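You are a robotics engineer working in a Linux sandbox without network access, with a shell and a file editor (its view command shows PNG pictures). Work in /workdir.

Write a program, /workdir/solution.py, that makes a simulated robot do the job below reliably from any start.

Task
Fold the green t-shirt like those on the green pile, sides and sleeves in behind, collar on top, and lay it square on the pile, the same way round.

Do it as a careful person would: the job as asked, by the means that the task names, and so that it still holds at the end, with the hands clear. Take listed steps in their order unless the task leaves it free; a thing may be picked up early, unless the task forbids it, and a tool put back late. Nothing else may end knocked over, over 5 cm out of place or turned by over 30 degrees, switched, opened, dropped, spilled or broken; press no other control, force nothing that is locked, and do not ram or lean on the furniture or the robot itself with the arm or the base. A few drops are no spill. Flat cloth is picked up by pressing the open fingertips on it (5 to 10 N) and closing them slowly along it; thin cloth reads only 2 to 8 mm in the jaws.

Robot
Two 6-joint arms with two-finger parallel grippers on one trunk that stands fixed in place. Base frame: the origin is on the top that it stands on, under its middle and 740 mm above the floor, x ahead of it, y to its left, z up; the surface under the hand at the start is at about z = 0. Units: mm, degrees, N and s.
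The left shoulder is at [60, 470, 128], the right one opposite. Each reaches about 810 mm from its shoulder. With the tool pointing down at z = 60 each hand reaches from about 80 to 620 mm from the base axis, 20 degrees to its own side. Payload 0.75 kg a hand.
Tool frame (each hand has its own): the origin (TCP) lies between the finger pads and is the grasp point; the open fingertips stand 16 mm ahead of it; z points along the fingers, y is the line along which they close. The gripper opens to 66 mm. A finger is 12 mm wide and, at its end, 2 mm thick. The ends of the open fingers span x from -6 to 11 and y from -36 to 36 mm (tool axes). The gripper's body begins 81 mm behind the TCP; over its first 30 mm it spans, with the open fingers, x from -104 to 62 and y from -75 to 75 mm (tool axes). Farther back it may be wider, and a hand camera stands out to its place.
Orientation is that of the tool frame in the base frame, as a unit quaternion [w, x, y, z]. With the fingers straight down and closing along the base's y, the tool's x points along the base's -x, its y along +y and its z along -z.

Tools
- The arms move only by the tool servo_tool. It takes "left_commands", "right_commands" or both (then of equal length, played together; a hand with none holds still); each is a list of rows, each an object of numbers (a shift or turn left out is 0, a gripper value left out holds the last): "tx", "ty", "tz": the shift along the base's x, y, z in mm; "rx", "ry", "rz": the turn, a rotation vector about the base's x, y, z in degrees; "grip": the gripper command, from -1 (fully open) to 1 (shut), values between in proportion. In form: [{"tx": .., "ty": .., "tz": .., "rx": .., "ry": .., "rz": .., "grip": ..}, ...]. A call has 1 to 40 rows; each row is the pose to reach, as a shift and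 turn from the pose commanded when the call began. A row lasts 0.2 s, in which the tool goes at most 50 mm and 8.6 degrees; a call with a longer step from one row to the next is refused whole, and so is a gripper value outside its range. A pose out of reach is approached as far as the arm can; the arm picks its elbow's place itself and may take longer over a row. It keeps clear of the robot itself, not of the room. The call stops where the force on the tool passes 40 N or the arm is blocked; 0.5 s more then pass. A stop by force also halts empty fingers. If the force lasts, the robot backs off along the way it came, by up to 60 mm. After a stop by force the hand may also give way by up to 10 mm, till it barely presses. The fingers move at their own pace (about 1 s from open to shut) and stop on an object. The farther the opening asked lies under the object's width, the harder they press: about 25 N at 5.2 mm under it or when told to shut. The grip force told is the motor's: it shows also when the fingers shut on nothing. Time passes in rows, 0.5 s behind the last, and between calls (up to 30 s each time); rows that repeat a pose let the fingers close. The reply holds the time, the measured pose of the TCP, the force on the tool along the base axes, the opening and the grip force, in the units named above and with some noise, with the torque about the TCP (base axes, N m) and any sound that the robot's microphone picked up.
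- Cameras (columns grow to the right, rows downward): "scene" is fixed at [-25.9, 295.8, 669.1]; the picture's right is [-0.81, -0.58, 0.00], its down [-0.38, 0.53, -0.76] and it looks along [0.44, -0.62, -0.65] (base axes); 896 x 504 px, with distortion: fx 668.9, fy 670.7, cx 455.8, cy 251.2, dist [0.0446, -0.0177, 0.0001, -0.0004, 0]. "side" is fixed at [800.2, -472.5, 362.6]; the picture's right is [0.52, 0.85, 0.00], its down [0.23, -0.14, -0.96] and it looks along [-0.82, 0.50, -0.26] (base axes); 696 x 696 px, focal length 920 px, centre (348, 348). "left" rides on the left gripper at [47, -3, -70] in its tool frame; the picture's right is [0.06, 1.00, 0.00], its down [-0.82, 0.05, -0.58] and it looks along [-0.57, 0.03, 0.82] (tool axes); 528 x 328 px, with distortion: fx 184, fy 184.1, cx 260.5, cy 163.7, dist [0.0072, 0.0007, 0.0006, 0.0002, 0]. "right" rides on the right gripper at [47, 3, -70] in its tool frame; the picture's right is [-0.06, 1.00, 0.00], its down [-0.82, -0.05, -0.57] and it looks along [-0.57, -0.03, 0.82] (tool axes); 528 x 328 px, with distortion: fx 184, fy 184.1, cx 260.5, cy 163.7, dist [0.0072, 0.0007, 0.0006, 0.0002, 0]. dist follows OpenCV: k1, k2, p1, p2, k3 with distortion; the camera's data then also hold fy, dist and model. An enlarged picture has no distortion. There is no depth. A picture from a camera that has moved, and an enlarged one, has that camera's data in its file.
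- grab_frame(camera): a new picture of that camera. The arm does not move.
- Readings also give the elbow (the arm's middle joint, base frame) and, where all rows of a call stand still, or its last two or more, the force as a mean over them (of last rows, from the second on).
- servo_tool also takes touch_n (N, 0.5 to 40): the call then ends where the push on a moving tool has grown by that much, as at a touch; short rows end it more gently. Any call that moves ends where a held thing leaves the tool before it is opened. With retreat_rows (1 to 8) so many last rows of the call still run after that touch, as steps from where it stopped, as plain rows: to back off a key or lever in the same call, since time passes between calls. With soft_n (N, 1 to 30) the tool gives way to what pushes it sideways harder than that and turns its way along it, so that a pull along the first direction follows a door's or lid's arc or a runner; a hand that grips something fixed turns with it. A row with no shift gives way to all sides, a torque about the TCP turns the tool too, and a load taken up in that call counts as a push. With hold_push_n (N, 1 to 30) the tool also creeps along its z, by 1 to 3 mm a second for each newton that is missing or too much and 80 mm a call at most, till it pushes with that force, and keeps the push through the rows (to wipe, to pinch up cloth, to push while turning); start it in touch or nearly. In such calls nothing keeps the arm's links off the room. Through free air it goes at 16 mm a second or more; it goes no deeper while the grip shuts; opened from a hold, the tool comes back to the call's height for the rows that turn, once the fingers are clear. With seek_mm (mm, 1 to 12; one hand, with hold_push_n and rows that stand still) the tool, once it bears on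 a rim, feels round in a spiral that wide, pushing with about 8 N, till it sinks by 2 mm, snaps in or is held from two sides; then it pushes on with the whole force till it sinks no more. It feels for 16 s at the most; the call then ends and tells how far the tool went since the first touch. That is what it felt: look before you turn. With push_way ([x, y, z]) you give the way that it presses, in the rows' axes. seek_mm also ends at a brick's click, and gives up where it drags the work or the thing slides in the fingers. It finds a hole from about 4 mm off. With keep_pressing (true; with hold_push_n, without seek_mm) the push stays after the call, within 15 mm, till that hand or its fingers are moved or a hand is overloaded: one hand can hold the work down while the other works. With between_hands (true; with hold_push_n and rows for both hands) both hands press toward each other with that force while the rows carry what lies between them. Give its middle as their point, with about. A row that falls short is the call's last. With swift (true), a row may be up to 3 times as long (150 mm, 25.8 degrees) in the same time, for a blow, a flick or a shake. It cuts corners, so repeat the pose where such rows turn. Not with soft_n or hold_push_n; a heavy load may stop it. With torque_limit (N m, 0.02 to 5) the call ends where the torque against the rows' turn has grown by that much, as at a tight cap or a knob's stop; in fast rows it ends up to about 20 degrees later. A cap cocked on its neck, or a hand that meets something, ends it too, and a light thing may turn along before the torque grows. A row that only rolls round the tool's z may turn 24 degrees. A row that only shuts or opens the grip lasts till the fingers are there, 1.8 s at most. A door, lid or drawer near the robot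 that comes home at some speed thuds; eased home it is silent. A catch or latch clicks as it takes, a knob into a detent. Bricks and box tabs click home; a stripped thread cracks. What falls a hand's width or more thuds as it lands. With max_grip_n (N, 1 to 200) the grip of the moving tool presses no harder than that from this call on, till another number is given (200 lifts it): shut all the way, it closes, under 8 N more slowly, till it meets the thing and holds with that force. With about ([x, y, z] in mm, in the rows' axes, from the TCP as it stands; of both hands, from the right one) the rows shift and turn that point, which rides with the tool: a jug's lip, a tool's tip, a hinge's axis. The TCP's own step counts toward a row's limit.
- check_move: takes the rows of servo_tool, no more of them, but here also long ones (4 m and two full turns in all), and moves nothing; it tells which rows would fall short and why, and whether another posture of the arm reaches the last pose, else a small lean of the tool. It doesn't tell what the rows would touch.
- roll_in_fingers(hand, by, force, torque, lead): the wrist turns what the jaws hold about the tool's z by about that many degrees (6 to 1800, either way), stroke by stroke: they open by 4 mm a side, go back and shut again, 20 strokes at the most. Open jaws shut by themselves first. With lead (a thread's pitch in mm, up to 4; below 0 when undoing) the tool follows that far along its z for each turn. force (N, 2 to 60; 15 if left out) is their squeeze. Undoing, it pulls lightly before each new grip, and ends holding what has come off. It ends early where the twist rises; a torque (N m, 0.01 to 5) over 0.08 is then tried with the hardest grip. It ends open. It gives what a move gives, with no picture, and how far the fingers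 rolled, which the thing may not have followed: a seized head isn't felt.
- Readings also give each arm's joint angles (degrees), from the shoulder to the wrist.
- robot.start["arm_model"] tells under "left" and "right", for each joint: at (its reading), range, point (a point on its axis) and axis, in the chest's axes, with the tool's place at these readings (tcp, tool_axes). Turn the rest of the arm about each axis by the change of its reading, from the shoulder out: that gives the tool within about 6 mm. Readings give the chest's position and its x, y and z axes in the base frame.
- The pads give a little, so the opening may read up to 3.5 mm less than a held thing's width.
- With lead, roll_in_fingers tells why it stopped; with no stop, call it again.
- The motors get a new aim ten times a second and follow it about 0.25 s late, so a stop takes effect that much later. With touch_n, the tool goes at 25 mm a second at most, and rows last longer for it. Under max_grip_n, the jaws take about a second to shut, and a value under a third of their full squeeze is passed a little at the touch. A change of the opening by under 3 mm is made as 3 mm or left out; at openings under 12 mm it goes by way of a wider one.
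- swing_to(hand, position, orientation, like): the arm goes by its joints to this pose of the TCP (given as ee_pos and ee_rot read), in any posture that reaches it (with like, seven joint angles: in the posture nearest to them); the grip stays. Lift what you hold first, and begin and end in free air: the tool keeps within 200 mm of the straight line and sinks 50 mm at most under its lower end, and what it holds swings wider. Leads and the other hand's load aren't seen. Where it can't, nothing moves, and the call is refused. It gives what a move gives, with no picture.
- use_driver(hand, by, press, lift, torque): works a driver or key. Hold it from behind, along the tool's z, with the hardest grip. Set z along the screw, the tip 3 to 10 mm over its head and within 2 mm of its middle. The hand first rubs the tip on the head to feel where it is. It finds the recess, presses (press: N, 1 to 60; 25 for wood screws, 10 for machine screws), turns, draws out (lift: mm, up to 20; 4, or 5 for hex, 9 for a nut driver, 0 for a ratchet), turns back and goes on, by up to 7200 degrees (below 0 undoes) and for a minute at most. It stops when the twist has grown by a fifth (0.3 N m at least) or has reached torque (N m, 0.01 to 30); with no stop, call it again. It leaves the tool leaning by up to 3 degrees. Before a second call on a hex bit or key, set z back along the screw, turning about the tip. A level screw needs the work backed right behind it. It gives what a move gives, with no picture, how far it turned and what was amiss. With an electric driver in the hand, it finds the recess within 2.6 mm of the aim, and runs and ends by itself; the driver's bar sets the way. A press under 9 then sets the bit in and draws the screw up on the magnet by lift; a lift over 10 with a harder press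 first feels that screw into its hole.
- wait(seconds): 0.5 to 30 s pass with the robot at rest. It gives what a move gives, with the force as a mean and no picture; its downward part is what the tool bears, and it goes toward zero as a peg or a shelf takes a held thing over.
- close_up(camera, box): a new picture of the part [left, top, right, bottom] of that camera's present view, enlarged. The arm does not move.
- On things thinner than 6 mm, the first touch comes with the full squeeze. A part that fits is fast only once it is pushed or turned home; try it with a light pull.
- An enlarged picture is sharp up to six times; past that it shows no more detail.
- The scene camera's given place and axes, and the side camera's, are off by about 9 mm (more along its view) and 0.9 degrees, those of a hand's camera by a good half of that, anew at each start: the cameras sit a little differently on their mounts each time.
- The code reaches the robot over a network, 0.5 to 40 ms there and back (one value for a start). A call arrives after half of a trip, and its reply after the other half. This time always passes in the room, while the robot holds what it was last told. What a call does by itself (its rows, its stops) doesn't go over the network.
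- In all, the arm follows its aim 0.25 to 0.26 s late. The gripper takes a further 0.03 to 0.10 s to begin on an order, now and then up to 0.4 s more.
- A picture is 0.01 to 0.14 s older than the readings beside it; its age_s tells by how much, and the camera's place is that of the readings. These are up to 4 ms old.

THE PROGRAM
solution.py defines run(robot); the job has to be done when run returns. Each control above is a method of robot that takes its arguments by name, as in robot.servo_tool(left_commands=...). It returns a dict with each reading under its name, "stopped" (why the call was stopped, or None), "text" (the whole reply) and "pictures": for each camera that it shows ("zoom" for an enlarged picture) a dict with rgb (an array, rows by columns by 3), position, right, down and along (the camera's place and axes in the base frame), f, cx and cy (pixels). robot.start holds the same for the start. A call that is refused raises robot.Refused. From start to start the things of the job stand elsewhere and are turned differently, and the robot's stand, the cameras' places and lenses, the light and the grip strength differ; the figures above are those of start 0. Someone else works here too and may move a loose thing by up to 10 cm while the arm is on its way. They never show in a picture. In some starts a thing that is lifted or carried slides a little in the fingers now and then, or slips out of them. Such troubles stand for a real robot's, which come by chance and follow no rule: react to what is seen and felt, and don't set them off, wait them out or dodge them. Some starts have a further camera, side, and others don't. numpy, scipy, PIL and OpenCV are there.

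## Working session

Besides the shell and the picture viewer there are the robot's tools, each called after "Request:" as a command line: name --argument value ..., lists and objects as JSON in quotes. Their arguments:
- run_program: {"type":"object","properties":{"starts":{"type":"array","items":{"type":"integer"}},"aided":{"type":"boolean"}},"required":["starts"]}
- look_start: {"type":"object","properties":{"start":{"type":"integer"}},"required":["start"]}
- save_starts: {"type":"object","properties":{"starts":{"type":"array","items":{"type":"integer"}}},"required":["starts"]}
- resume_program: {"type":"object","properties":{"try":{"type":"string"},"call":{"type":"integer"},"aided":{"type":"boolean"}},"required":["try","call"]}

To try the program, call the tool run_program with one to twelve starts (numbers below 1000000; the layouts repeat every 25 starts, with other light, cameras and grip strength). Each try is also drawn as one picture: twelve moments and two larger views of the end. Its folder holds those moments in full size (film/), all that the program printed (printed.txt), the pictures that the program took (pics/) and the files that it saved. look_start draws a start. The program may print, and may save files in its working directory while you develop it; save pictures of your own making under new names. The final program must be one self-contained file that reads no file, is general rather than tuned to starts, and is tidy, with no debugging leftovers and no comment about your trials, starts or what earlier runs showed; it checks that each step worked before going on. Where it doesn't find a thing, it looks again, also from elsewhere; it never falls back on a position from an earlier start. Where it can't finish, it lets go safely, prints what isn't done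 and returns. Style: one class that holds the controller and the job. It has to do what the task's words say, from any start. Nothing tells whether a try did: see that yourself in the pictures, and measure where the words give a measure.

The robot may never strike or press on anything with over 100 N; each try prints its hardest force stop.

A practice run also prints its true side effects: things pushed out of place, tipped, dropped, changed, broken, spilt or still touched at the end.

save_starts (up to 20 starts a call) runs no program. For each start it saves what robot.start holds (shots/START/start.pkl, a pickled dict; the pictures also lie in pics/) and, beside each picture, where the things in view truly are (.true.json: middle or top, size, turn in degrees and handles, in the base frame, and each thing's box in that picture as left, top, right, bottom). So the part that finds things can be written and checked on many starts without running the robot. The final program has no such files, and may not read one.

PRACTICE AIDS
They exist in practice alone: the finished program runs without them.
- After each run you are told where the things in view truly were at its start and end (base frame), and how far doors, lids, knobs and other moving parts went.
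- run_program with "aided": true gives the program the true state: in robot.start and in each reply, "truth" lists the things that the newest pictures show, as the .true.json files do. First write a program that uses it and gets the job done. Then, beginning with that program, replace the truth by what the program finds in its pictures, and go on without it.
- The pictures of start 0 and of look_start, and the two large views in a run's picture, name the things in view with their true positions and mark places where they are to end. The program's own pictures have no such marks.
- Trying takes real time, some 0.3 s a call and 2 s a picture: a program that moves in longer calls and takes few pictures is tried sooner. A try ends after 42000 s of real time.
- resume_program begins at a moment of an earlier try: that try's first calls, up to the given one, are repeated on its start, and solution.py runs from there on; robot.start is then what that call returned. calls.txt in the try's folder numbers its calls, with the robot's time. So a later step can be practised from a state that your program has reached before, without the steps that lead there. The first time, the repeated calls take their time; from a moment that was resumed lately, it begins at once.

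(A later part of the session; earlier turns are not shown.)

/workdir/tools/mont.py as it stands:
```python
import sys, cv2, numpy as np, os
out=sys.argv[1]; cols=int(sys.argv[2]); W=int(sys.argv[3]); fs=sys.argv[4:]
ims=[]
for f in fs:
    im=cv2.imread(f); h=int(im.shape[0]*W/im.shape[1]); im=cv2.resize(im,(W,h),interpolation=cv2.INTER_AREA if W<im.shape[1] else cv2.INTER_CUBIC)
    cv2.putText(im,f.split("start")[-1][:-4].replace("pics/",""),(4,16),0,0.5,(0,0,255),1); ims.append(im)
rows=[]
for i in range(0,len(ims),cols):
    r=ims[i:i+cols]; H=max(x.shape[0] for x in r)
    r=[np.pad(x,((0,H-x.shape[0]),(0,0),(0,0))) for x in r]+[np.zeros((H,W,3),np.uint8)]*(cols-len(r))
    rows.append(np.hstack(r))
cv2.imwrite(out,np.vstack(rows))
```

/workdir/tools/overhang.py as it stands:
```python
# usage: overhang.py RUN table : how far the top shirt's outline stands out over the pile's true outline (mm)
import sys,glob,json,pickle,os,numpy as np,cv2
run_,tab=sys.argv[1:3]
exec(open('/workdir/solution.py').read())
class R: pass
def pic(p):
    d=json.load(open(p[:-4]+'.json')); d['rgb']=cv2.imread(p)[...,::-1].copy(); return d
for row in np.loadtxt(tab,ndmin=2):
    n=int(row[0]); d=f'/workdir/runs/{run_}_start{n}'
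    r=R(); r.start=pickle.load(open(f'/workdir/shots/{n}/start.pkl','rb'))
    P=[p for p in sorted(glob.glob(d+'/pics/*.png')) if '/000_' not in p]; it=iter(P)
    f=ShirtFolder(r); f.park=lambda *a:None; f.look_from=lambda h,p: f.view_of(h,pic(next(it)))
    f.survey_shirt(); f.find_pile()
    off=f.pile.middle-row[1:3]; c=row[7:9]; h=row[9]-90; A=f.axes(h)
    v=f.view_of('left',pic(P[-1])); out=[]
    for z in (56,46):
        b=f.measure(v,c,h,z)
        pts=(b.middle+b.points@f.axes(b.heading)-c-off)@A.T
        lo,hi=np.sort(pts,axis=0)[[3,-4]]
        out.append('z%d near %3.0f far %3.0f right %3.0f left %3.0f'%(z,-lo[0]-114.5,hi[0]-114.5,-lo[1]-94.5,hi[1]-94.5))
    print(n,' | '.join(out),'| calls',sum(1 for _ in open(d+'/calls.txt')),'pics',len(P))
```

```bash
cd /workdir && cat > view/t169.txt <<'E'
333 349 352 347 361 245 313 346 359 113
334 271 291 277 290 185 322 270 292 74
335 384 286 394 296 286 276 383 293 97
336 305 344 311 347 201 347 301 345 88
337 389 244 395 249 288 230 392 247 99
338 296 381 290 379 189 405 291 377 70
339 314 266 325 266 216 279 321 269 85
340 287 329 303 318 206 346 290 323 71
341 376 331 396 338 290 308 386 338 107
342 360 307 366 311 265 298 362 311 95
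343 400 289 406 294 298 286 402 296 96
344 350 352 351 340 260 399 344 346 56
E
python3 tools/judge.py 169 view/t169.txt; python3 tools/overhang.py 169 view/t169.txt; python3 tools/mont.py view/m.jpg 4 480 view/j/start33[3-9].jpg view/j/start34[0-4].jpg
```

```text
333 stack 226x185 (pile 222x181) turn  0.0 | true mid   2   1 neck -111  -3 | pile moved 8
334 stack 214x181 (pile 224x175) turn -1.0 | true mid   7   0 neck  -90   5 | pile moved 1
335 stack 221x184 (pile 222x179) turn  1.5 | true mid  11   2 neck  -98  -5 | pile moved 7
336 stack 220x180 (pile 223x176) turn -1.0 | true mid  10   2 neck -100  -1 | pile moved 4
337 stack 220x181 (pile 226x177) turn  0.0 | true mid   3   2 neck -105  -1 | pile moved 4
338 stack 218x181 (pile 223x177) turn  1.5 | true mid  -2   2 neck -105  -9 | pile moved 6
339 stack 220x186 (pile 225x179) turn -2.5 | true mid   4  -3 neck -105   1 | pile moved 8
340 stack 220x187 (pile 224x179) turn -0.5 | true mid  14  -0 neck  -87  -6 | pile moved 7
341 stack 224x183 (pile 225x177) turn -1.0 | true mid  10  -3 neck -101  -1 | pile moved 12
342 stack 219x175 (pile 224x176) turn -1.5 | true mid   4  -0 neck  -98  -4 | pile moved 4
343 stack 222x173 (pile 222x176) turn  0.0 | true mid   4  -2 neck -104   1 | pile moved 7
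344 stack 228x183 (pile 224x181) turn  0.0 | true mid   9  -1 neck  -99  -3 | pile moved 8
333 z56 near   6 far -13 right  -1 left  -0 | z46 near   6 far  -5 right   1 left   4 | calls 171 pics 32
334 z56 near  -6 far -13 right  -4 left   1 | z46 near  -6 far  -7 right  -2 left   3 | calls 171 pics 32
335 z56 near  -3 far -10 right  -1 left   2 | z46 near  -3 far  -4 right   1 left   6 | calls 168 pics 31
336 z56 near  -4 far  -9 right  -4 left  -1 | z46 near  -4 far  -3 right  -2 left   1 | calls 160 pics 31
337 z56 near   3 far -16 right  -0 left  -3 | z46 near   5 far -10 right   2 left  -1 | calls 168 pics 31
338 z56 near   4 far -17 right  -1 left   0 | z46 near   6 far -11 right   3 left   2 | calls 171 pics 32
339 z56 near   6 far -17 right  -1 left  -2 | z46 near   6 far -11 right   1 left   2 | calls 180 pics 32
340 z56 near  -7 far  -6 right  -1 left   0 | z46 near  -7 far  -0 right   3 left   4 | calls 163 pics 32
341 z56 near   0 far  -9 right   4 left  -3 | z46 near   0 far  -3 right   6 left  -1 | calls 171 pics 32
342 z56 near  -1 far -16 right  -8 left  -5 | z46 near   1 far -10 right  -6 left  -1 | calls 160 pics 31
343 z56 near  -0 far -11 right  -2 left  -7 | z46 near   2 far  -5 right  -0 left  -3 | calls 160 pics 31
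344 z56 near  -2 far  -5 right  -2 left   1 | z46 near   0 far  -1 right   0 left   3 | calls 163 pics 32
```

View /workdir/view/m.jpg

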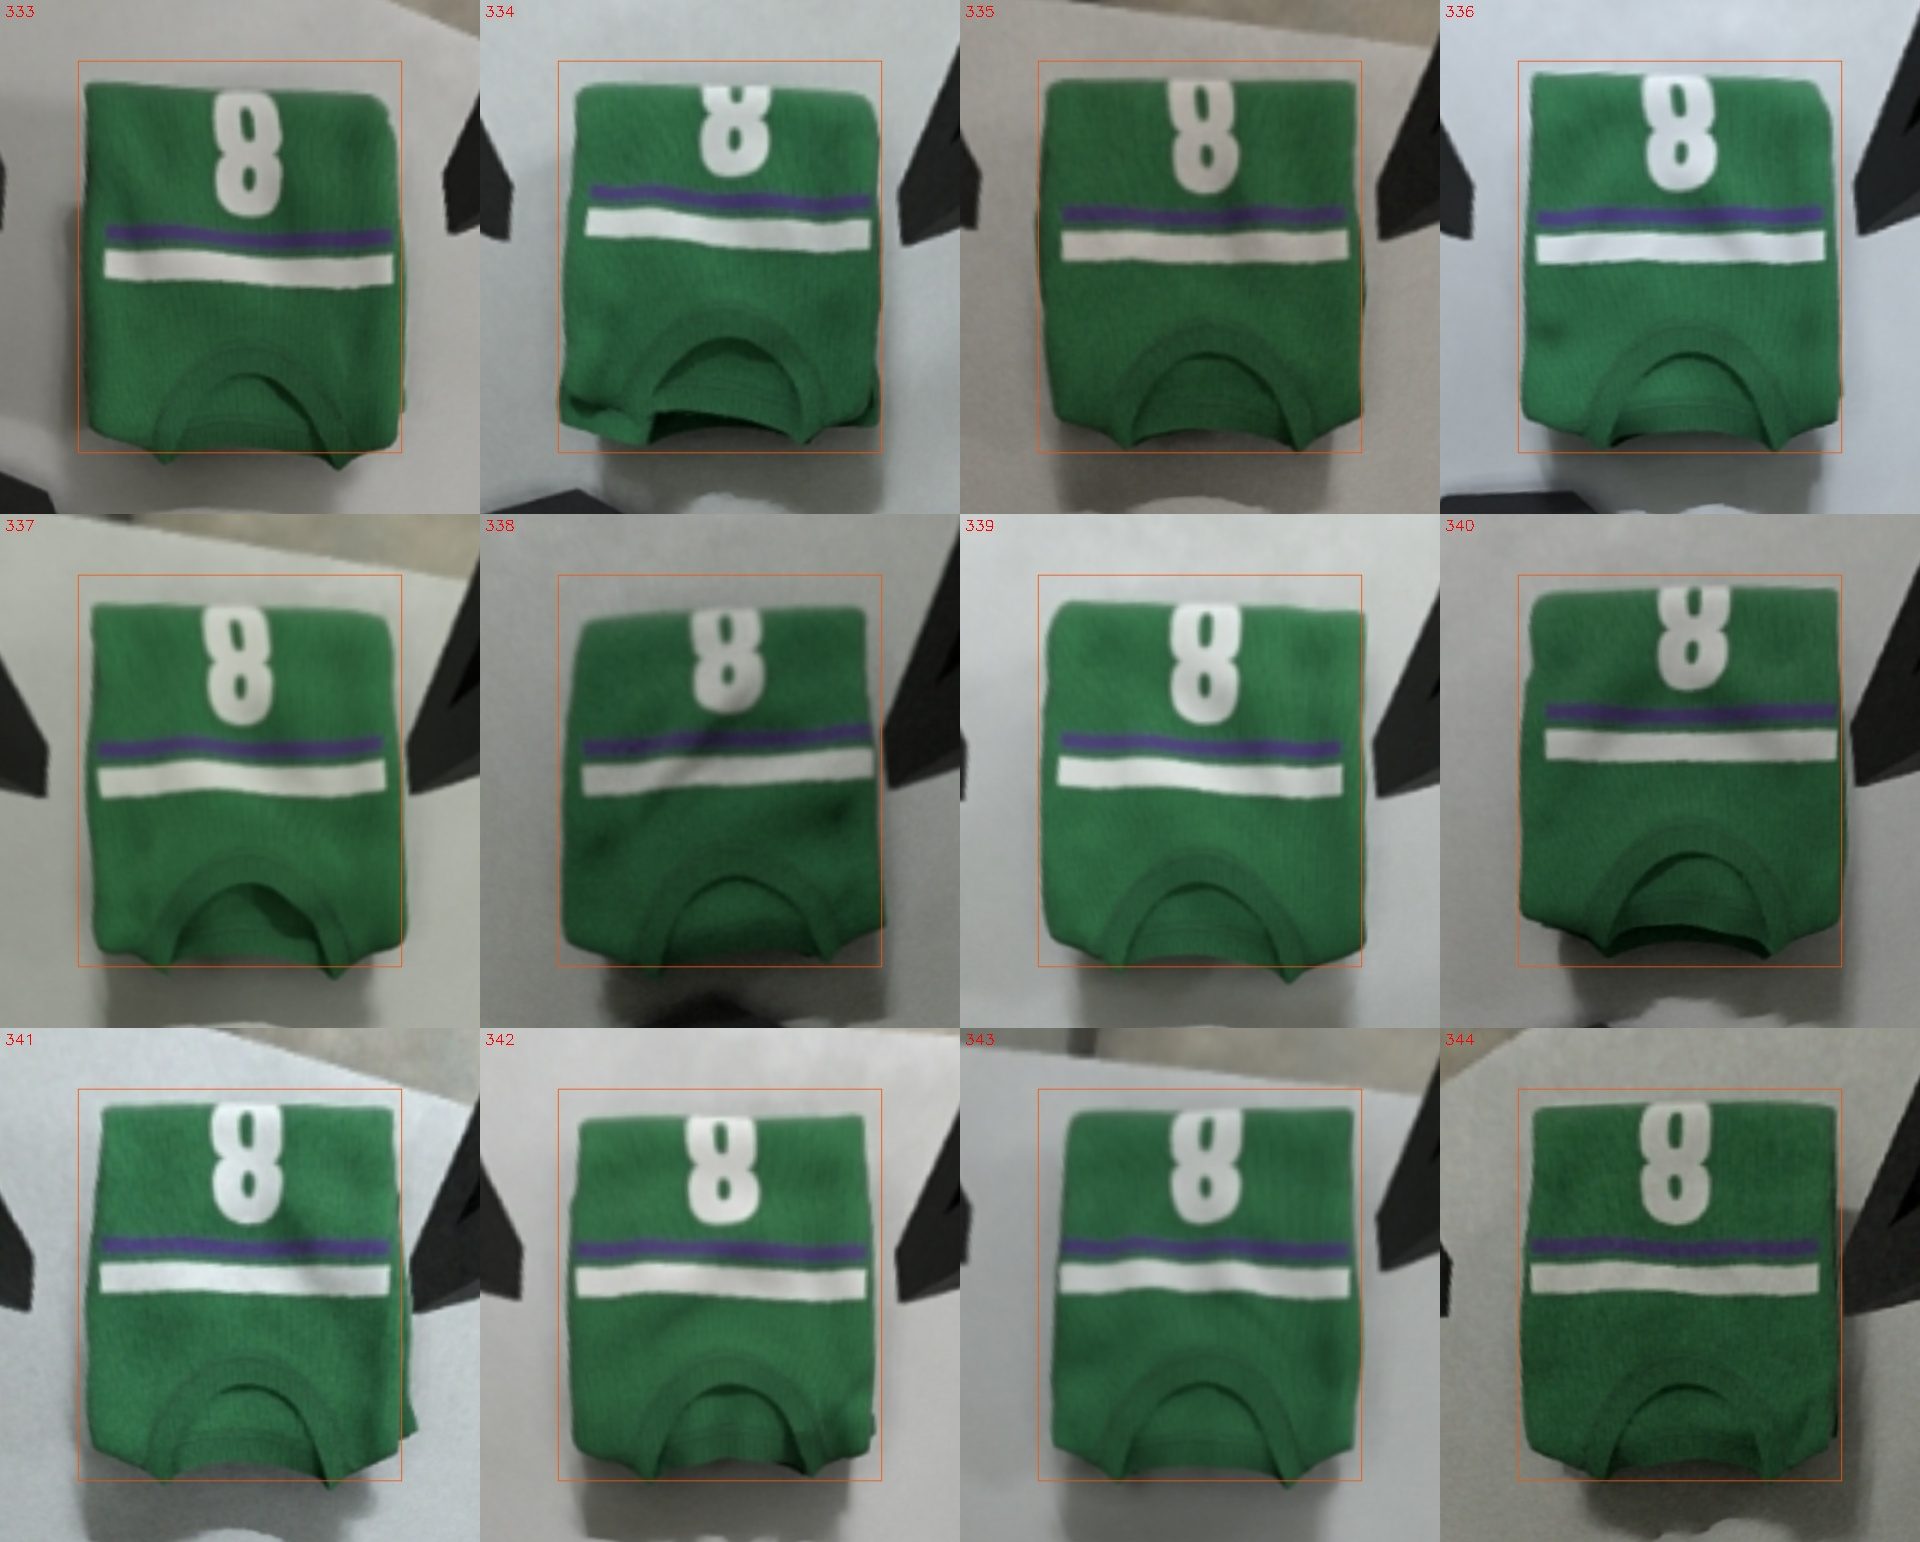

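```bash
cd /workdir && ls runs/169_start339 runs/169_start339/film; head -c 600 runs/169_start339/calls.txt; echo; for n in 333 339; do awk '{print $1,$2,$3,$4,$5,$6}' runs/169_start$n/calls.txt | cut -c1-60 > /tmp/c$n.txt; done; paste /tmp/c333.txt /tmp/c339.txt | sed -n 40,181p
```

```text
runs/169_start339:
calls.txt
film
film.png
pics
printed.txt
solution.py

runs/169_start339/film:
00_0s.png
01_23s.png
02_45s.png
03_63s.png
04_80s.png
05_100s.png
06_114s.png
07_137s.png
08_162s.png
09_191s.png
10_229s.png
11_267s.png
1 2.4 s servo_tool
2 4.7 s servo_tool
3 5.7 s wait
4 5.7 s grab_frame
5 6.6 s servo_tool
6 7.6 s wait
7 7.6 s grab_frame
8 10.5 s servo_tool
9 11.5 s wait
10 11.5 s grab_frame
11 14.6 s servo_tool
12 15.6 s wait
13 15.6 s grab_frame
14 22.6 s servo_tool
15 23.6 s wait
16 23.6 s grab_frame
17 26.7 s servo_tool
18 29.3 s servo_tool
19 30.3 s wait
20 30.3 s grab_frame
21 33.4 s servo_tool
22 34.4 s wait
23 34.4 s grab_frame
24 37.2 s servo_tool
25 38.2 s wait
26 38.2 s grab_frame
27 45.4 s servo_tool
28 46.4 s wait
29 46.4 s grab_frame
30 49.6 s servo_tool
31 51.0 s servo_tool
32 52.0 s wait
33 5
40 58.3 s servo_tool  	40 59.8 s servo_tool  
41 59.4 s wait  	41 60.8 s wait  
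42 59.4 s grab_frame  	42 60.8 s grab_frame  
43 63.2 s servo_tool  	43 63.0 s servo_tool  
44 64.3 s wait  	44 64.3 s servo_tool  
45 64.3 s grab_frame  	45 67.0 s servo_tool  
46 66.5 s servo_tool  	46 68.2 s servo_tool  
47 67.6 s servo_tool  	47 70.7 s servo_tool  
48 75.0 s servo_tool  	48 71.7 s servo_tool  
49 76.1 s servo_tool  	49 73.5 s servo_tool  
50 78.9 s servo_tool  	50 74.5 s wait  
51 79.8 s servo_tool  	51 74.5 s grab_frame  
52 81.7 s servo_tool  	52 77.5 s servo_tool  
53 82.7 s wait  	53 79.8 s servo_tool  
54 82.7 s grab_frame  	54 80.8 s wait  
55 85.7 s servo_tool  	55 80.9 s grab_frame  
56 88.0 s servo_tool  	56 83.4 s servo_tool  
57 89.0 s wait  	57 84.5 s servo_tool  
58 89.1 s grab_frame  	58 88.1 s servo_tool  
59 91.7 s servo_tool  	59 89.4 s servo_tool  
60 93.0 s servo_tool  	60 91.5 s servo_tool  
61 95.9 s servo_tool  	61 92.5 s servo_tool  
62 97.3 s servo_tool  	62 94.0 s servo_tool  
63 99.4 s servo_tool  	63 95.0 s wait  
64 100.4 s servo_tool  	64 95.0 s grab_frame  
65 101.9 s servo_tool  	65 95.8 s servo_tool  
66 102.9 s wait  	66 96.8 s wait  
67 102.9 s grab_frame  	67 96.8 s grab_frame  
68 103.8 s servo_tool  	68 100.1 s servo_tool  
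69 104.9 s wait  	69 101.1 s wait  
70 104.9 s grab_frame  	70 101.1 s grab_frame  
71 108.2 s servo_tool  	71 101.2 s grab_frame  
72 109.2 s wait  	72 103.7 s servo_tool  
73 109.2 s grab_frame  	73 104.7 s wait  
74 109.3 s grab_frame  	74 104.7 s grab_frame  
75 111.9 s servo_tool  	75 104.7 s grab_frame  
76 112.9 s wait  	76 107.9 s servo_tool  
77 112.9 s grab_frame  	77 109.4 s servo_tool  
78 112.9 s grab_frame  	78 110.5 s servo_tool  
79 116.1 s servo_tool  	79 113.6 s servo_tool  
80 117.6 s servo_tool  	80 114.6 s servo_tool  
81 118.8 s servo_tool  	81 117.9 s servo_tool  
82 121.7 s servo_tool  	82 120.2 s servo_tool  
83 122.7 s servo_tool  	83 121.2 s servo_tool  
84 126.0 s servo_tool  	84 124.6 s servo_tool  
85 128.7 s servo_tool  	85 126.7 s servo_tool  
86 129.6 s servo_tool  	86 127.7 s wait  
87 132.9 s servo_tool  	87 127.7 s grab_frame  
88 135.1 s servo_tool  	88 129.5 s servo_tool  
89 136.1 s wait  	89 130.4 s servo_tool  
90 136.1 s grab_frame  	90 131.9 s servo_tool  
91 137.9 s servo_tool  	91 137.2 s servo_tool  
92 138.8 s servo_tool  	92 138.3 s servo_tool  
93 140.4 s servo_tool  	93 143.7 s servo_tool  
94 145.7 s servo_tool  	94 144.7 s wait  
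95 146.9 s servo_tool  	95 144.7 s grab_frame  
96 152.2 s servo_tool  	96 146.6 s servo_tool  
97 153.2 s wait  	97 147.9 s servo_tool  
98 153.3 s grab_frame  	98 148.9 s wait  
99 155.2 s servo_tool  	99 149.0 s grab_frame  
100 157.0 s servo_tool  	100 152.3 s servo_tool  
101 158.0 s wait  	101 153.4 s servo_tool  
102 158.0 s grab_frame  	102 154.3 s servo_tool  
103 161.4 s servo_tool  	103 155.4 s servo_tool  
104 162.5 s servo_tool  	104 156.8 s servo_tool  
105 163.4 s servo_tool  	105 157.9 s servo_tool  
106 164.8 s servo_tool  	106 159.2 s servo_tool  
107 166.3 s servo_tool  	107 162.1 s servo_tool  
108 167.7 s servo_tool  	108 163.1 s wait  
109 169.0 s servo_tool  	109 163.1 s grab_frame  
110 172.0 s servo_tool  	110 165.1 s servo_tool  
111 173.1 s wait  	111 166.1 s wait  
112 173.1 s grab_frame  	112 166.1 s grab_frame  
113 175.1 s servo_tool  	113 168.3 s servo_tool  
114 176.1 s wait  	114 169.3 s wait  
115 176.1 s grab_frame  	115 169.3 s grab_frame  
116 178.3 s servo_tool  	116 169.3 s grab_frame  
117 179.3 s wait  	117 170.5 s servo_tool  
118 179.3 s grab_frame  	118 171.4 s servo_tool  
119 179.4 s grab_frame  	119 175.0 s servo_tool  
120 180.5 s servo_tool  	120 176.1 s servo_tool  
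121 181.5 s servo_tool  	121 181.1 s servo_tool  
122 185.0 s servo_tool  	122 184.7 s servo_tool  
123 186.1 s servo_tool  	123 187.0 s servo_tool  
124 191.6 s servo_tool  	124 189.5 s servo_tool  
125 195.6 s servo_tool  	125 190.8 s servo_tool  
126 198.8 s servo_tool  	126 192.2 s servo_tool  
127 201.3 s servo_tool  	127 192.9 s servo_tool  
128 202.4 s servo_tool  	128 194.6 s servo_tool  
129 203.8 s servo_tool  	129 195.9 s servo_tool  
130 204.5 s servo_tool  	130 196.9 s servo_tool  
131 206.3 s servo_tool  	131 198.0 s servo_tool  
132 207.6 s servo_tool  	132 199.7 s servo_tool  
133 208.5 s servo_tool  	133 202.8 s servo_tool  
134 209.5 s servo_tool  	134 203.8 s wait  
135 211.2 s servo_tool  	135 203.8 s grab_frame  
136 214.3 s servo_tool  	136 207.2 s servo_tool  
137 215.4 s wait  	137 208.1 s servo_tool  
138 215.4 s grab_frame  	138 209.4 s servo_tool  
139 218.8 s servo_tool  	139 210.2 s servo_tool  
140 219.8 s servo_tool  	140 211.9 s servo_tool  
141 221.1 s servo_tool  	141 212.6 s servo_tool  
142 221.9 s servo_tool  	142 213.4 s servo_tool  
143 223.6 s servo_tool  	143 214.5 s servo_tool  
144 224.7 s servo_tool  	144 215.8 s servo_tool  
145 225.7 s servo_tool  	145 217.0 s servo_tool  
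146 226.8 s servo_tool  	146 218.4 s servo_tool  
147 228.2 s servo_tool  	147 219.1 s servo_tool  
148 229.3 s servo_tool  	148 220.8 s servo_tool  
149 230.6 s servo_tool  	149 222.0 s servo_tool  
150 231.4 s servo_tool  	150 222.9 s servo_tool  
151 233.1 s servo_tool  	151 223.8 s servo_tool  
152 234.2 s servo_tool  	152 225.6 s servo_tool  
153 235.2 s servo_tool  	153 228.8 s servo_tool  
154 236.1 s servo_tool  	154 229.8 s wait  
155 237.8 s servo_tool  	155 229.8 s grab_frame  
156 241.0 s servo_tool  	156 233.2 s servo_tool  
157 242.0 s wait  	157 234.1 s servo_tool  
158 242.0 s grab_frame  	158 235.4 s servo_tool  
159 244.8 s servo_tool  	159 236.1 s servo_tool  
160 248.2 s servo_tool  	160 237.9 s servo_tool  
161 249.3 s servo_tool  	161 238.8 s servo_tool  
162 250.9 s servo_tool  	162 239.7 s servo_tool  
163 251.8 s servo_tool  	163 240.6 s servo_tool  
164 253.2 s servo_tool  	164 242.6 s servo_tool  
165 254.8 s servo_tool  	165 245.7 s servo_tool  
166 255.9 s servo_tool  	166 246.7 s wait  
167 257.2 s servo_tool  	167 246.7 s grab_frame  
168 260.2 s servo_tool  	168 249.6 s servo_tool  
169 261.2 s wait  	169 252.9 s servo_tool  
170 261.2 s grab_frame  	170 254.1 s servo_tool  
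171 263.1 s servo_tool  	171 255.6 s servo_tool  
	172 256.5 s servo_tool  
	173 257.6 s servo_tool  
	174 258.9 s servo_tool  
	175 260.1 s servo_tool  
	176 261.4 s servo_tool  
	177 264.3 s servo_tool  
	178 265.3 s wait  
	179 265.3 s grab_frame  
	180 266.7 s servo_tool  
```

View /workdir/runs/169_start339/film.png

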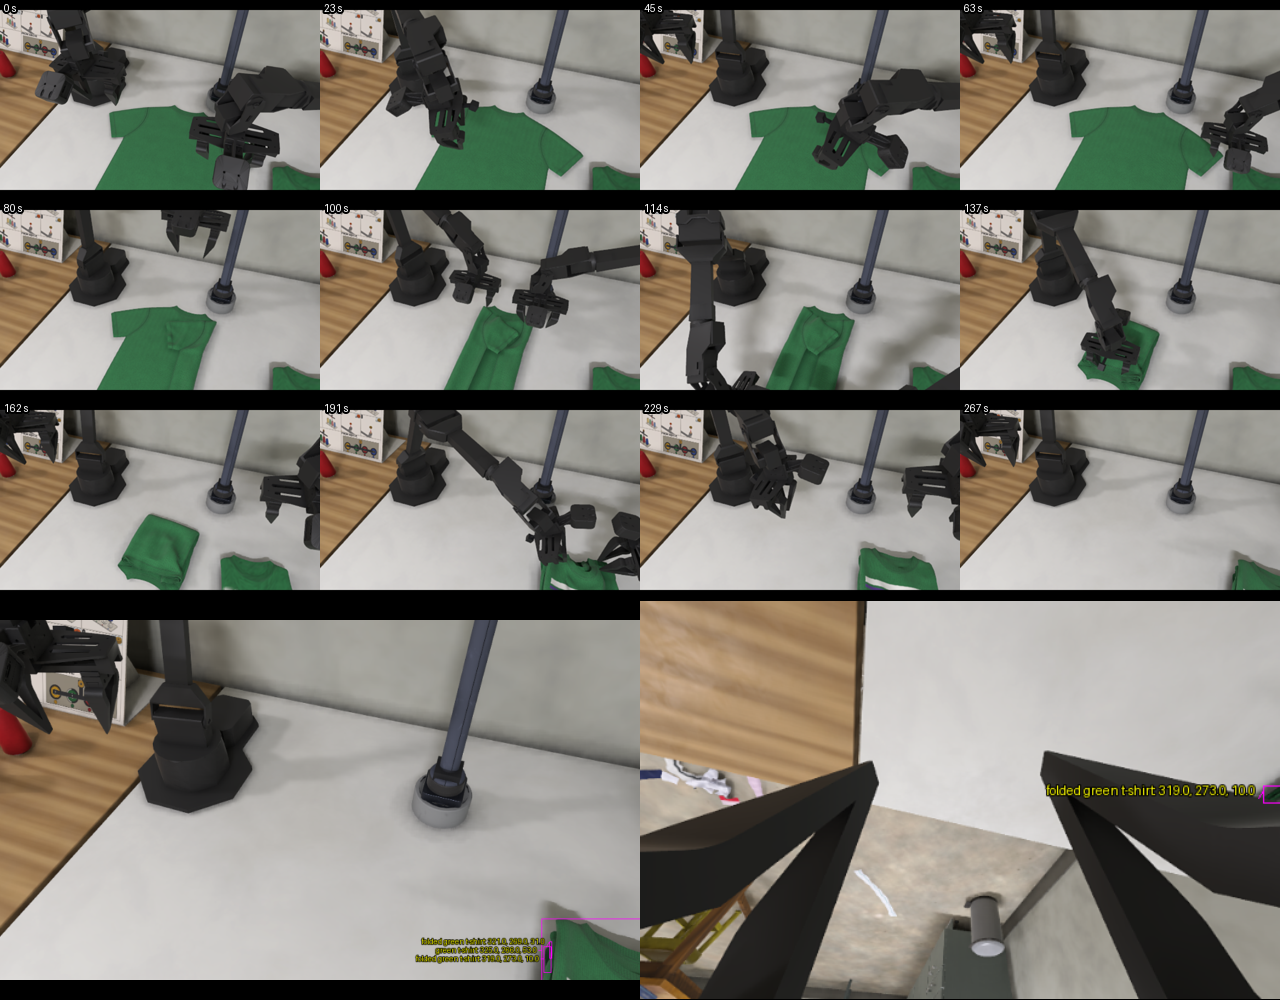

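Request:
run_program --starts '[345,346,347,348,349,350,351,352,353,354,355,356]'

```text
start 345: the program ran to its end; ended at 253 s after 168 calls; force stops 0; side effects: none; picture: runs/171_start345/film.png
truly, at the start (base frame, mm): green t-shirt middle [279.0, -100.0, 2.0], its own corners (two of the hem, then the upper outer ends) [[510.0, 67.0, 2.0], [510.0, -266.0, 2.0], [164.0, -352.0, 3.0], [164.0, 152.0, 3.0]], the middle of its top edge [76.0, -100.0, 2.0], 100% lying open; folded green t-shirt middle [320.0, 260.0, 31.0], turned 87.0 degrees; folded green t-shirt middle [322.0, 271.0, 10.0], turned 84.0 degrees
truly, at the end (base frame, mm): green t-shirt middle [322.0, 263.0, 53.0], its own corners (two of the hem, then the upper outer ends) [[222.0, 245.0, 45.0], [231.0, 310.0, 43.0], [292.0, 211.0, 51.0], [305.0, 321.0, 58.0]], the middle of its top edge [217.0, 266.0, 43.0], 25% lying open; folded green t-shirt middle [319.0, 259.0, 31.0], turned 85.0 degrees; folded green t-shirt middle [319.0, 266.0, 10.0], turned 84.0 degrees
The shirt lies folded on the pile.

start 346: the program ran to its end; ended at 252 s after 168 calls; force stops 0; side effects: none; picture: runs/171_start346/film.png
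truly, at the start (base frame, mm): green t-shirt middle [279.0, -100.0, 2.0], its own corners (two of the hem, then the upper outer ends) [[510.0, 67.0, 2.0], [511.0, -266.0, 2.0], [164.0, -352.0, 3.0], [164.0, 153.0, 3.0]], the middle of its top edge [76.0, -100.0, 2.0], 100% lying open; folded green t-shirt middle [261.0, 280.0, 31.0], turned 80.0 degrees; folded green t-shirt middle [264.0, 293.0, 10.0], turned 77.0 degrees
truly, at the end (base frame, mm): green t-shirt middle [269.0, 278.0, 54.0], its own corners (two of the hem, then the upper outer ends) [[172.0, 284.0, 50.0], [187.0, 332.0, 51.0], [224.0, 237.0, 54.0], [267.0, 337.0, 57.0]], the middle of its top edge [166.0, 301.0, 45.0], 26% lying open; folded green t-shirt middle [264.0, 281.0, 31.0], turned 77.0 degrees; folded green t-shirt middle [264.0, 285.0, 10.0], turned 75.0 degrees
The shirt lies folded on the pile.

start 347: the program ran to its end; ended at 260 s after 160 calls; force stops 0; side effects: none; picture: runs/171_start347/film.png
truly, at the start (base frame, mm): green t-shirt middle [279.0, -100.0, 2.0], its own corners (two of the hem, then the upper outer ends) [[510.0, 67.0, 2.0], [510.0, -266.0, 2.0], [164.0, -352.0, 3.0], [164.0, 152.0, 3.0]], the middle of its top edge [76.0, -100.0, 2.0], 100% lying open; folded green t-shirt middle [338.0, 300.0, 31.0], turned 92.0 degrees; folded green t-shirt middle [338.0, 307.0, 10.0], turned 90.0 degrees
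truly, at the end (base frame, mm): green t-shirt middle [342.0, 302.0, 54.0], its own corners (two of the hem, then the upper outer ends) [[249.0, 275.0, 55.0], [238.0, 326.0, 49.0], [316.0, 240.0, 53.0], [320.0, 371.0, 57.0]], the middle of its top edge [239.0, 298.0, 44.0], 25% lying open; folded green t-shirt middle [335.0, 301.0, 31.0], turned 90.0 degrees; folded green t-shirt middle [334.0, 304.0, 10.0], turned 89.0 degrees
The shirt lies folded on the pile.

start 348: the program ran to its end; ended at 255 s after 163 calls; force stops 0; side effects: none; picture: runs/171_start348/film.png
truly, at the start (base frame, mm): green t-shirt middle [279.0, -100.0, 2.0], its own corners (two of the hem, then the upper outer ends) [[510.0, 67.0, 2.0], [510.0, -266.0, 2.0], [164.0, -352.0, 3.0], [164.0, 152.0, 3.0]], the middle of its top edge [76.0, -100.0, 2.0], 100% lying open; folded green t-shirt middle [325.0, 319.0, 31.0], turned 75.0 degrees; folded green t-shirt middle [329.0, 327.0, 10.0], turned 72.0 degrees
truly, at the end (base frame, mm): green t-shirt middle [332.0, 320.0, 53.0], its own corners (two of the hem, then the upper outer ends) [[234.0, 309.0, 46.0], [240.0, 380.0, 45.0], [299.0, 279.0, 51.0], [323.0, 346.0, 51.0]], the middle of its top edge [229.0, 351.0, 43.0], 27% lying open; folded green t-shirt middle [325.0, 321.0, 31.0], turned 72.0 degrees; folded green t-shirt middle [325.0, 322.0, 10.0], turned 71.0 degrees
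The shirt lies folded on the pile.

start 349: the program ran to its end; ended at 248 s after 160 calls; force stops 0; side effects: none; picture: runs/171_start349/film.png
truly, at the start (base frame, mm): green t-shirt middle [279.0, -100.0, 2.0], its own corners (two of the hem, then the upper outer ends) [[510.0, 67.0, 2.0], [510.0, -266.0, 2.0], [164.0, -352.0, 3.0], [164.0, 152.0, 3.0]], the middle of its top edge [76.0, -100.0, 2.0], 100% lying open; folded green t-shirt middle [381.0, 242.0, 31.0], turned 80.0 degrees; folded green t-shirt middle [385.0, 255.0, 10.0], turned 78.0 degrees
truly, at the end (base frame, mm): green t-shirt middle [380.0, 247.0, 53.0], its own corners (two of the hem, then the upper outer ends) [[288.0, 236.0, 50.0], [294.0, 288.0, 48.0], [349.0, 192.0, 52.0], [366.0, 317.0, 61.0]], the middle of its top edge [275.0, 266.0, 43.0], 26% lying open; folded green t-shirt middle [380.0, 243.0, 31.0], turned 78.0 degrees; folded green t-shirt middle [380.0, 251.0, 10.0], turned 77.0 degrees
The shirt lies folded on the pile.

start 350: the program ran to its end; ended at 255 s after 168 calls; force stops 0; side effects: none; picture: runs/171_start350/film.png
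truly, at the start (base frame, mm): green t-shirt middle [279.0, -100.0, 2.0], its own corners (two of the hem, then the upper outer ends) [[510.0, 67.0, 2.0], [511.0, -266.0, 2.0], [164.0, -352.0, 3.0], [164.0, 153.0, 3.0]], the middle of its top edge [76.0, -100.0, 2.0], 100% lying open; folded green t-shirt middle [387.0, 282.0, 31.0], turned 80.0 degrees; folded green t-shirt middle [391.0, 295.0, 10.0], turned 77.0 degrees
truly, at the end (base frame, mm): green t-shirt middle [383.0, 279.0, 54.0], its own corners (two of the hem, then the upper outer ends) [[280.0, 282.0, 45.0], [279.0, 321.0, 54.0], [340.0, 226.0, 55.0], [374.0, 346.0, 58.0]], the middle of its top edge [288.0, 300.0, 53.0], 24% lying open; folded green t-shirt middle [384.0, 281.0, 31.0], turned 79.0 degrees; folded green t-shirt middle [384.0, 289.0, 10.0], turned 78.0 degrees
The shirt lies folded on the pile.

start 351: the program ran to its end; ended at 256 s after 163 calls; force stops 0; side effects: none; picture: runs/171_start351/film.png
truly, at the start (base frame, mm): green t-shirt middle [279.0, -100.0, 2.0], its own corners (two of the hem, then the upper outer ends) [[510.0, 67.0, 2.0], [510.0, -266.0, 2.0], [164.0, -352.0, 3.0], [164.0, 152.0, 3.0]], the middle of its top edge [76.0, -100.0, 2.0], 100% lying open; folded green t-shirt middle [374.0, 283.0, 31.0], turned 107.0 degrees; folded green t-shirt middle [372.0, 287.0, 10.0], turned 104.0 degrees
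truly, at the end (base frame, mm): green t-shirt middle [383.0, 295.0, 53.0], its own corners (two of the hem, then the upper outer ends) [[300.0, 253.0, 49.0], [282.0, 296.0, 55.0], [371.0, 243.0, 51.0], [354.0, 332.0, 55.0]], the middle of its top edge [282.0, 267.0, 44.0], 26% lying open; folded green t-shirt middle [378.0, 292.0, 31.0], turned 104.0 degrees; folded green t-shirt middle [376.0, 289.0, 10.0], turned 103.0 degrees
The shirt lies folded on the pile.

start 352: the program ran to its end; ended at 244 s after 160 calls; force stops 0; side effects: none; picture: runs/171_start352/film.png
truly, at the start (base frame, mm): green t-shirt middle [279.0, -100.0, 2.0], its own corners (two of the hem, then the upper outer ends) [[510.0, 67.0, 2.0], [511.0, -266.0, 2.0], [164.0, -352.0, 3.0], [164.0, 153.0, 3.0]], the middle of its top edge [76.0, -100.0, 2.0], 100% lying open; folded green t-shirt middle [247.0, 269.0, 31.0], turned 85.0 degrees; folded green t-shirt middle [249.0, 282.0, 10.0], turned 83.0 degrees
truly, at the end (base frame, mm): green t-shirt middle [258.0, 268.0, 54.0], its own corners (two of the hem, then the upper outer ends) [[173.0, 256.0, 52.0], [171.0, 304.0, 47.0], [223.0, 236.0, 54.0], [248.0, 296.0, 51.0]], the middle of its top edge [152.0, 280.0, 43.0], 26% lying open; folded green t-shirt middle [245.0, 268.0, 31.0], turned 84.0 degrees; folded green t-shirt middle [246.0, 274.0, 10.0], turned 83.0 degrees
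The shirt lies folded on the pile.

start 353: the program ran to its end; ended at 253 s after 168 calls; force stops 0; side effects: none; picture: runs/171_start353/film.png
truly, at the start (base frame, mm): green t-shirt middle [279.0, -100.0, 2.0], its own corners (two of the hem, then the upper outer ends) [[510.0, 67.0, 2.0], [510.0, -266.0, 2.0], [164.0, -352.0, 3.0], [164.0, 152.0, 3.0]], the middle of its top edge [76.0, -100.0, 2.0], 100% lying open; folded green t-shirt middle [350.0, 247.0, 31.0], turned 94.0 degrees; folded green t-shirt middle [348.0, 253.0, 10.0], turned 92.0 degrees
truly, at the end (base frame, mm): green t-shirt middle [361.0, 249.0, 53.0], its own corners (two of the hem, then the upper outer ends) [[267.0, 224.0, 50.0], [264.0, 256.0, 45.0], [345.0, 193.0, 51.0], [334.0, 299.0, 57.0]], the middle of its top edge [254.0, 244.0, 43.0], 26% lying open; folded green t-shirt middle [356.0, 249.0, 31.0], turned 93.0 degrees; folded green t-shirt middle [352.0, 249.0, 10.0], turned 92.0 degrees
The shirt lies folded on the pile.

start 354: the program ran to its end; ended at 258 s after 168 calls; force stops 0; side effects: none; picture: runs/171_start354/film.png
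truly, at the start (base frame, mm): green t-shirt middle [279.0, -100.0, 2.0], its own corners (two of the hem, then the upper outer ends) [[510.0, 67.0, 2.0], [510.0, -266.0, 2.0], [164.0, -352.0, 3.0], [164.0, 152.0, 3.0]], the middle of its top edge [76.0, -100.0, 2.0], 100% lying open; folded green t-shirt middle [359.0, 368.0, 31.0], turned 90.0 degrees; folded green t-shirt middle [360.0, 377.0, 10.0], turned 88.0 degrees
truly, at the end (base frame, mm): green t-shirt middle [360.0, 368.0, 53.0], its own corners (two of the hem, then the upper outer ends) [[263.0, 368.0, 52.0], [268.0, 404.0, 45.0], [321.0, 312.0, 51.0], [337.0, 436.0, 61.0]], the middle of its top edge [251.0, 368.0, 49.0], 25% lying open; folded green t-shirt middle [353.0, 367.0, 31.0], turned 87.0 degrees; folded green t-shirt middle [353.0, 372.0, 10.0], turned 86.0 degrees
The shirt lies folded on the pile.

start 355: the program ran to its end; ended at 259 s after 160 calls; force stops 0; side effects: none; picture: runs/171_start355/film.png
truly, at the start (base frame, mm): green t-shirt middle [279.0, -100.0, 2.0], its own corners (two of the hem, then the upper outer ends) [[510.0, 67.0, 2.0], [510.0, -266.0, 2.0], [164.0, -352.0, 3.0], [164.0, 152.0, 3.0]], the middle of its top edge [76.0, -100.0, 2.0], 100% lying open; folded green t-shirt middle [359.0, 378.0, 31.0], turned 93.0 degrees; folded green t-shirt middle [358.0, 385.0, 10.0], turned 91.0 degrees
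truly, at the end (base frame, mm): green t-shirt middle [361.0, 377.0, 53.0], its own corners (two of the hem, then the upper outer ends) [[264.0, 352.0, 47.0], [261.0, 389.0, 47.0], [331.0, 322.0, 51.0], [329.0, 438.0, 58.0]], the middle of its top edge [257.0, 369.0, 43.0], 25% lying open; folded green t-shirt middle [356.0, 378.0, 31.0], turned 92.0 degrees; folded green t-shirt middle [352.0, 379.0, 10.0], turned 91.0 degrees
The shirt lies folded on the pile.

start 356: the program ran to its end; ended at 261 s after 163 calls; force stops 0; side effects: none; picture: runs/171_start356/film.png
truly, at the start (base frame, mm): green t-shirt middle [279.0, -100.0, 2.0], its own corners (two of the hem, then the upper outer ends) [[510.0, 67.0, 2.0], [511.0, -266.0, 2.0], [164.0, -352.0, 3.0], [164.0, 153.0, 3.0]], the middle of its top edge [76.0, -100.0, 2.0], 100% lying open; folded green t-shirt middle [317.0, 309.0, 31.0], turned 115.0 degrees; folded green t-shirt middle [315.0, 319.0, 10.0], turned 113.0 degrees
truly, at the end (base frame, mm): green t-shirt middle [322.0, 316.0, 53.0], its own corners (two of the hem, then the upper outer ends) [[256.0, 259.0, 49.0], [233.0, 278.0, 54.0], [309.0, 256.0, 51.0], [271.0, 351.0, 56.0]], the middle of its top edge [222.0, 268.0, 51.0], 28% lying open; folded green t-shirt middle [314.0, 314.0, 31.0], turned 114.0 degrees; folded green t-shirt middle [313.0, 317.0, 10.0], turned 113.0 degrees
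The shirt lies folded on the pile.
```

Request:
save_starts --starts '[345,346,347,348,349,350,351,352,353,354,355,356]'

```text
shots/345: start.pkl, pics/000_scene.true.json, pics/000_right.true.json, pics/000_left.true.json, pics/000_side.true.json
shots/346: start.pkl, pics/000_scene.true.json, pics/000_right.true.json, pics/000_left.true.json, pics/000_side.true.json
shots/347: start.pkl, pics/000_scene.true.json, pics/000_right.true.json, pics/000_left.true.json, pics/000_side.true.json
shots/348: start.pkl, pics/000_scene.true.json, pics/000_right.true.json, pics/000_left.true.json, pics/000_side.true.json
shots/349: start.pkl, pics/000_scene.true.json, pics/000_right.true.json, pics/000_left.true.json, pics/000_side.true.json
shots/350: start.pkl, pics/000_scene.true.json, pics/000_right.true.json, pics/000_left.true.json, pics/000_side.true.json
shots/351: start.pkl, pics/000_scene.true.json, pics/000_right.true.json, pics/000_left.true.json, pics/000_side.true.json
shots/352: start.pkl, pics/000_scene.true.json, pics/000_right.true.json, pics/000_left.true.json, pics/000_side.true.json
shots/353: start.pkl, pics/000_scene.true.json, pics/000_right.true.json, pics/000_left.true.json, pics/000_side.true.json
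shots/354: start.pkl, pics/000_scene.true.json, pics/000_right.true.json, pics/000_left.true.json, pics/000_side.true.json
shots/355: start.pkl, pics/000_scene.true.json, pics/000_right.true.json, pics/000_left.true.json, pics/000_side.true.json
shots/356: start.pkl, pics/000_scene.true.json, pics/000_right.true.json, pics/000_left.true.json, pics/000_side.true.json
```

```bash
cd /workdir && cat > view/t171.txt <<'E'
345 320 260 322 263 217 266 319 259 85
346 261 280 269 278 166 301 264 281 77
347 338 300 342 302 239 298 335 301 90
348 325 319 332 320 229 351 325 321 72
349 381 242 380 247 275 266 380 243 78
350 387 282 383 279 288 300 384 281 79
351 374 283 383 295 282 267 378 292 104
352 247 269 258 268 152 280 245 268 84
353 350 247 361 249 254 244 356 249 93
354 359 368 360 368 251 368 353 367 87
355 359 378 361 377 257 369 356 378 92
356 317 309 322 316 222 268 314 314 114
E
python3 tools/judge.py 171 view/t171.txt; python3 tools/overhang.py 171 view/t171.txt; python3 tools/mont.py view/m.jpg 4 480 view/j/start34[5-9].jpg view/j/start35[0-6].jpg
```

```text
345 stack 220x175 (pile 224x175) turn -1.0 | true mid   3   4 neck -102  -2 | pile moved 1
346 stack 222x179 (pile 225x176) turn -3.5 | true mid   6  -2 neck -100  -3 | pile moved 3
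347 stack 218x173 (pile 224x177) turn  1.0 | true mid   7   1 neck  -96  -3 | pile moved 3
348 stack 218x183 (pile 224x175) turn  0.0 | true mid   7   1 neck -101  -1 | pile moved 2
349 stack 218x173 (pile 221x176) turn  0.0 | true mid  -1   4 neck -107   1 | pile moved 1
350 stack 216x171 (pile 224x175) turn  0.0 | true mid  -1  -2 neck  -98   0 | pile moved 3
351 stack 219x182 (pile 220x176) turn -1.0 | true mid   6   2 neck  -99  -1 | pile moved 10
352 stack 222x189 (pile 224x177) turn  2.0 | true mid  13   1 neck  -94   2 | pile moved 2
353 stack 220x176 (pile 222x178) turn -1.5 | true mid   5  -0 neck -102   0 | pile moved 6
354 stack 221x170 (pile 224x175) turn  2.0 | true mid   7   1 neck -102  -4 | pile moved 6
355 stack 219x175 (pile 224x177) turn -1.0 | true mid   5  -1 neck  -99  -6 | pile moved 3
356 stack 226x185 (pile 222x180) turn  1.5 | true mid   8  -1 neck -103  -5 | pile moved 6
345 z56 near   1 far -14 right  -5 left  -2 | z46 near   1 far  -8 right  -3 left   2 | calls 168 pics 31
346 z56 near  -0 far -11 right  -2 left  -3 | z46 near  -0 far  -5 right  -0 left   1 | calls 168 pics 31
347 z56 near  -4 far -11 right  -4 left  -5 | z46 near  -4 far  -5 right  -2 left  -3 | calls 160 pics 31
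348 z56 near  -3 far -12 right  -3 left  -0 | z46 near  -1 far  -6 right  -1 left   2 | calls 163 pics 32
349 z56 near   5 far -20 right  -6 left  -3 | z46 near   5 far -16 right  -2 left   1 | calls 160 pics 31
350 z56 near   1 far -20 right  -6 left  -7 | z46 near   3 far -14 right  -4 left  -5 | calls 168 pics 31
351 z56 near  -1 far -14 right  -3 left  -0 | z46 near   1 far  -8 right  -1 left   2 | calls 163 pics 32
352 z56 near  -9 far  -6 right   2 left   3 | z46 near  -7 far  -0 right   4 left   7 | calls 160 pics 31
353 z56 near   2 far -13 right  -5 left  -2 | z46 near   2 far  -7 right  -3 left  -0 | calls 168 pics 31
354 z56 near  -2 far -11 right  -8 left  -7 | z46 near  -0 far  -5 right  -6 left  -5 | calls 168 pics 31
355 z56 near  -3 far -12 right  -3 left  -4 | z46 near  -1 far  -6 right  -1 left   0 | calls 160 pics 31
356 z56 near   1 far  -6 right   1 left  -0 | z46 near   1 far   0 right   5 left   4 | calls 163 pics 32
```

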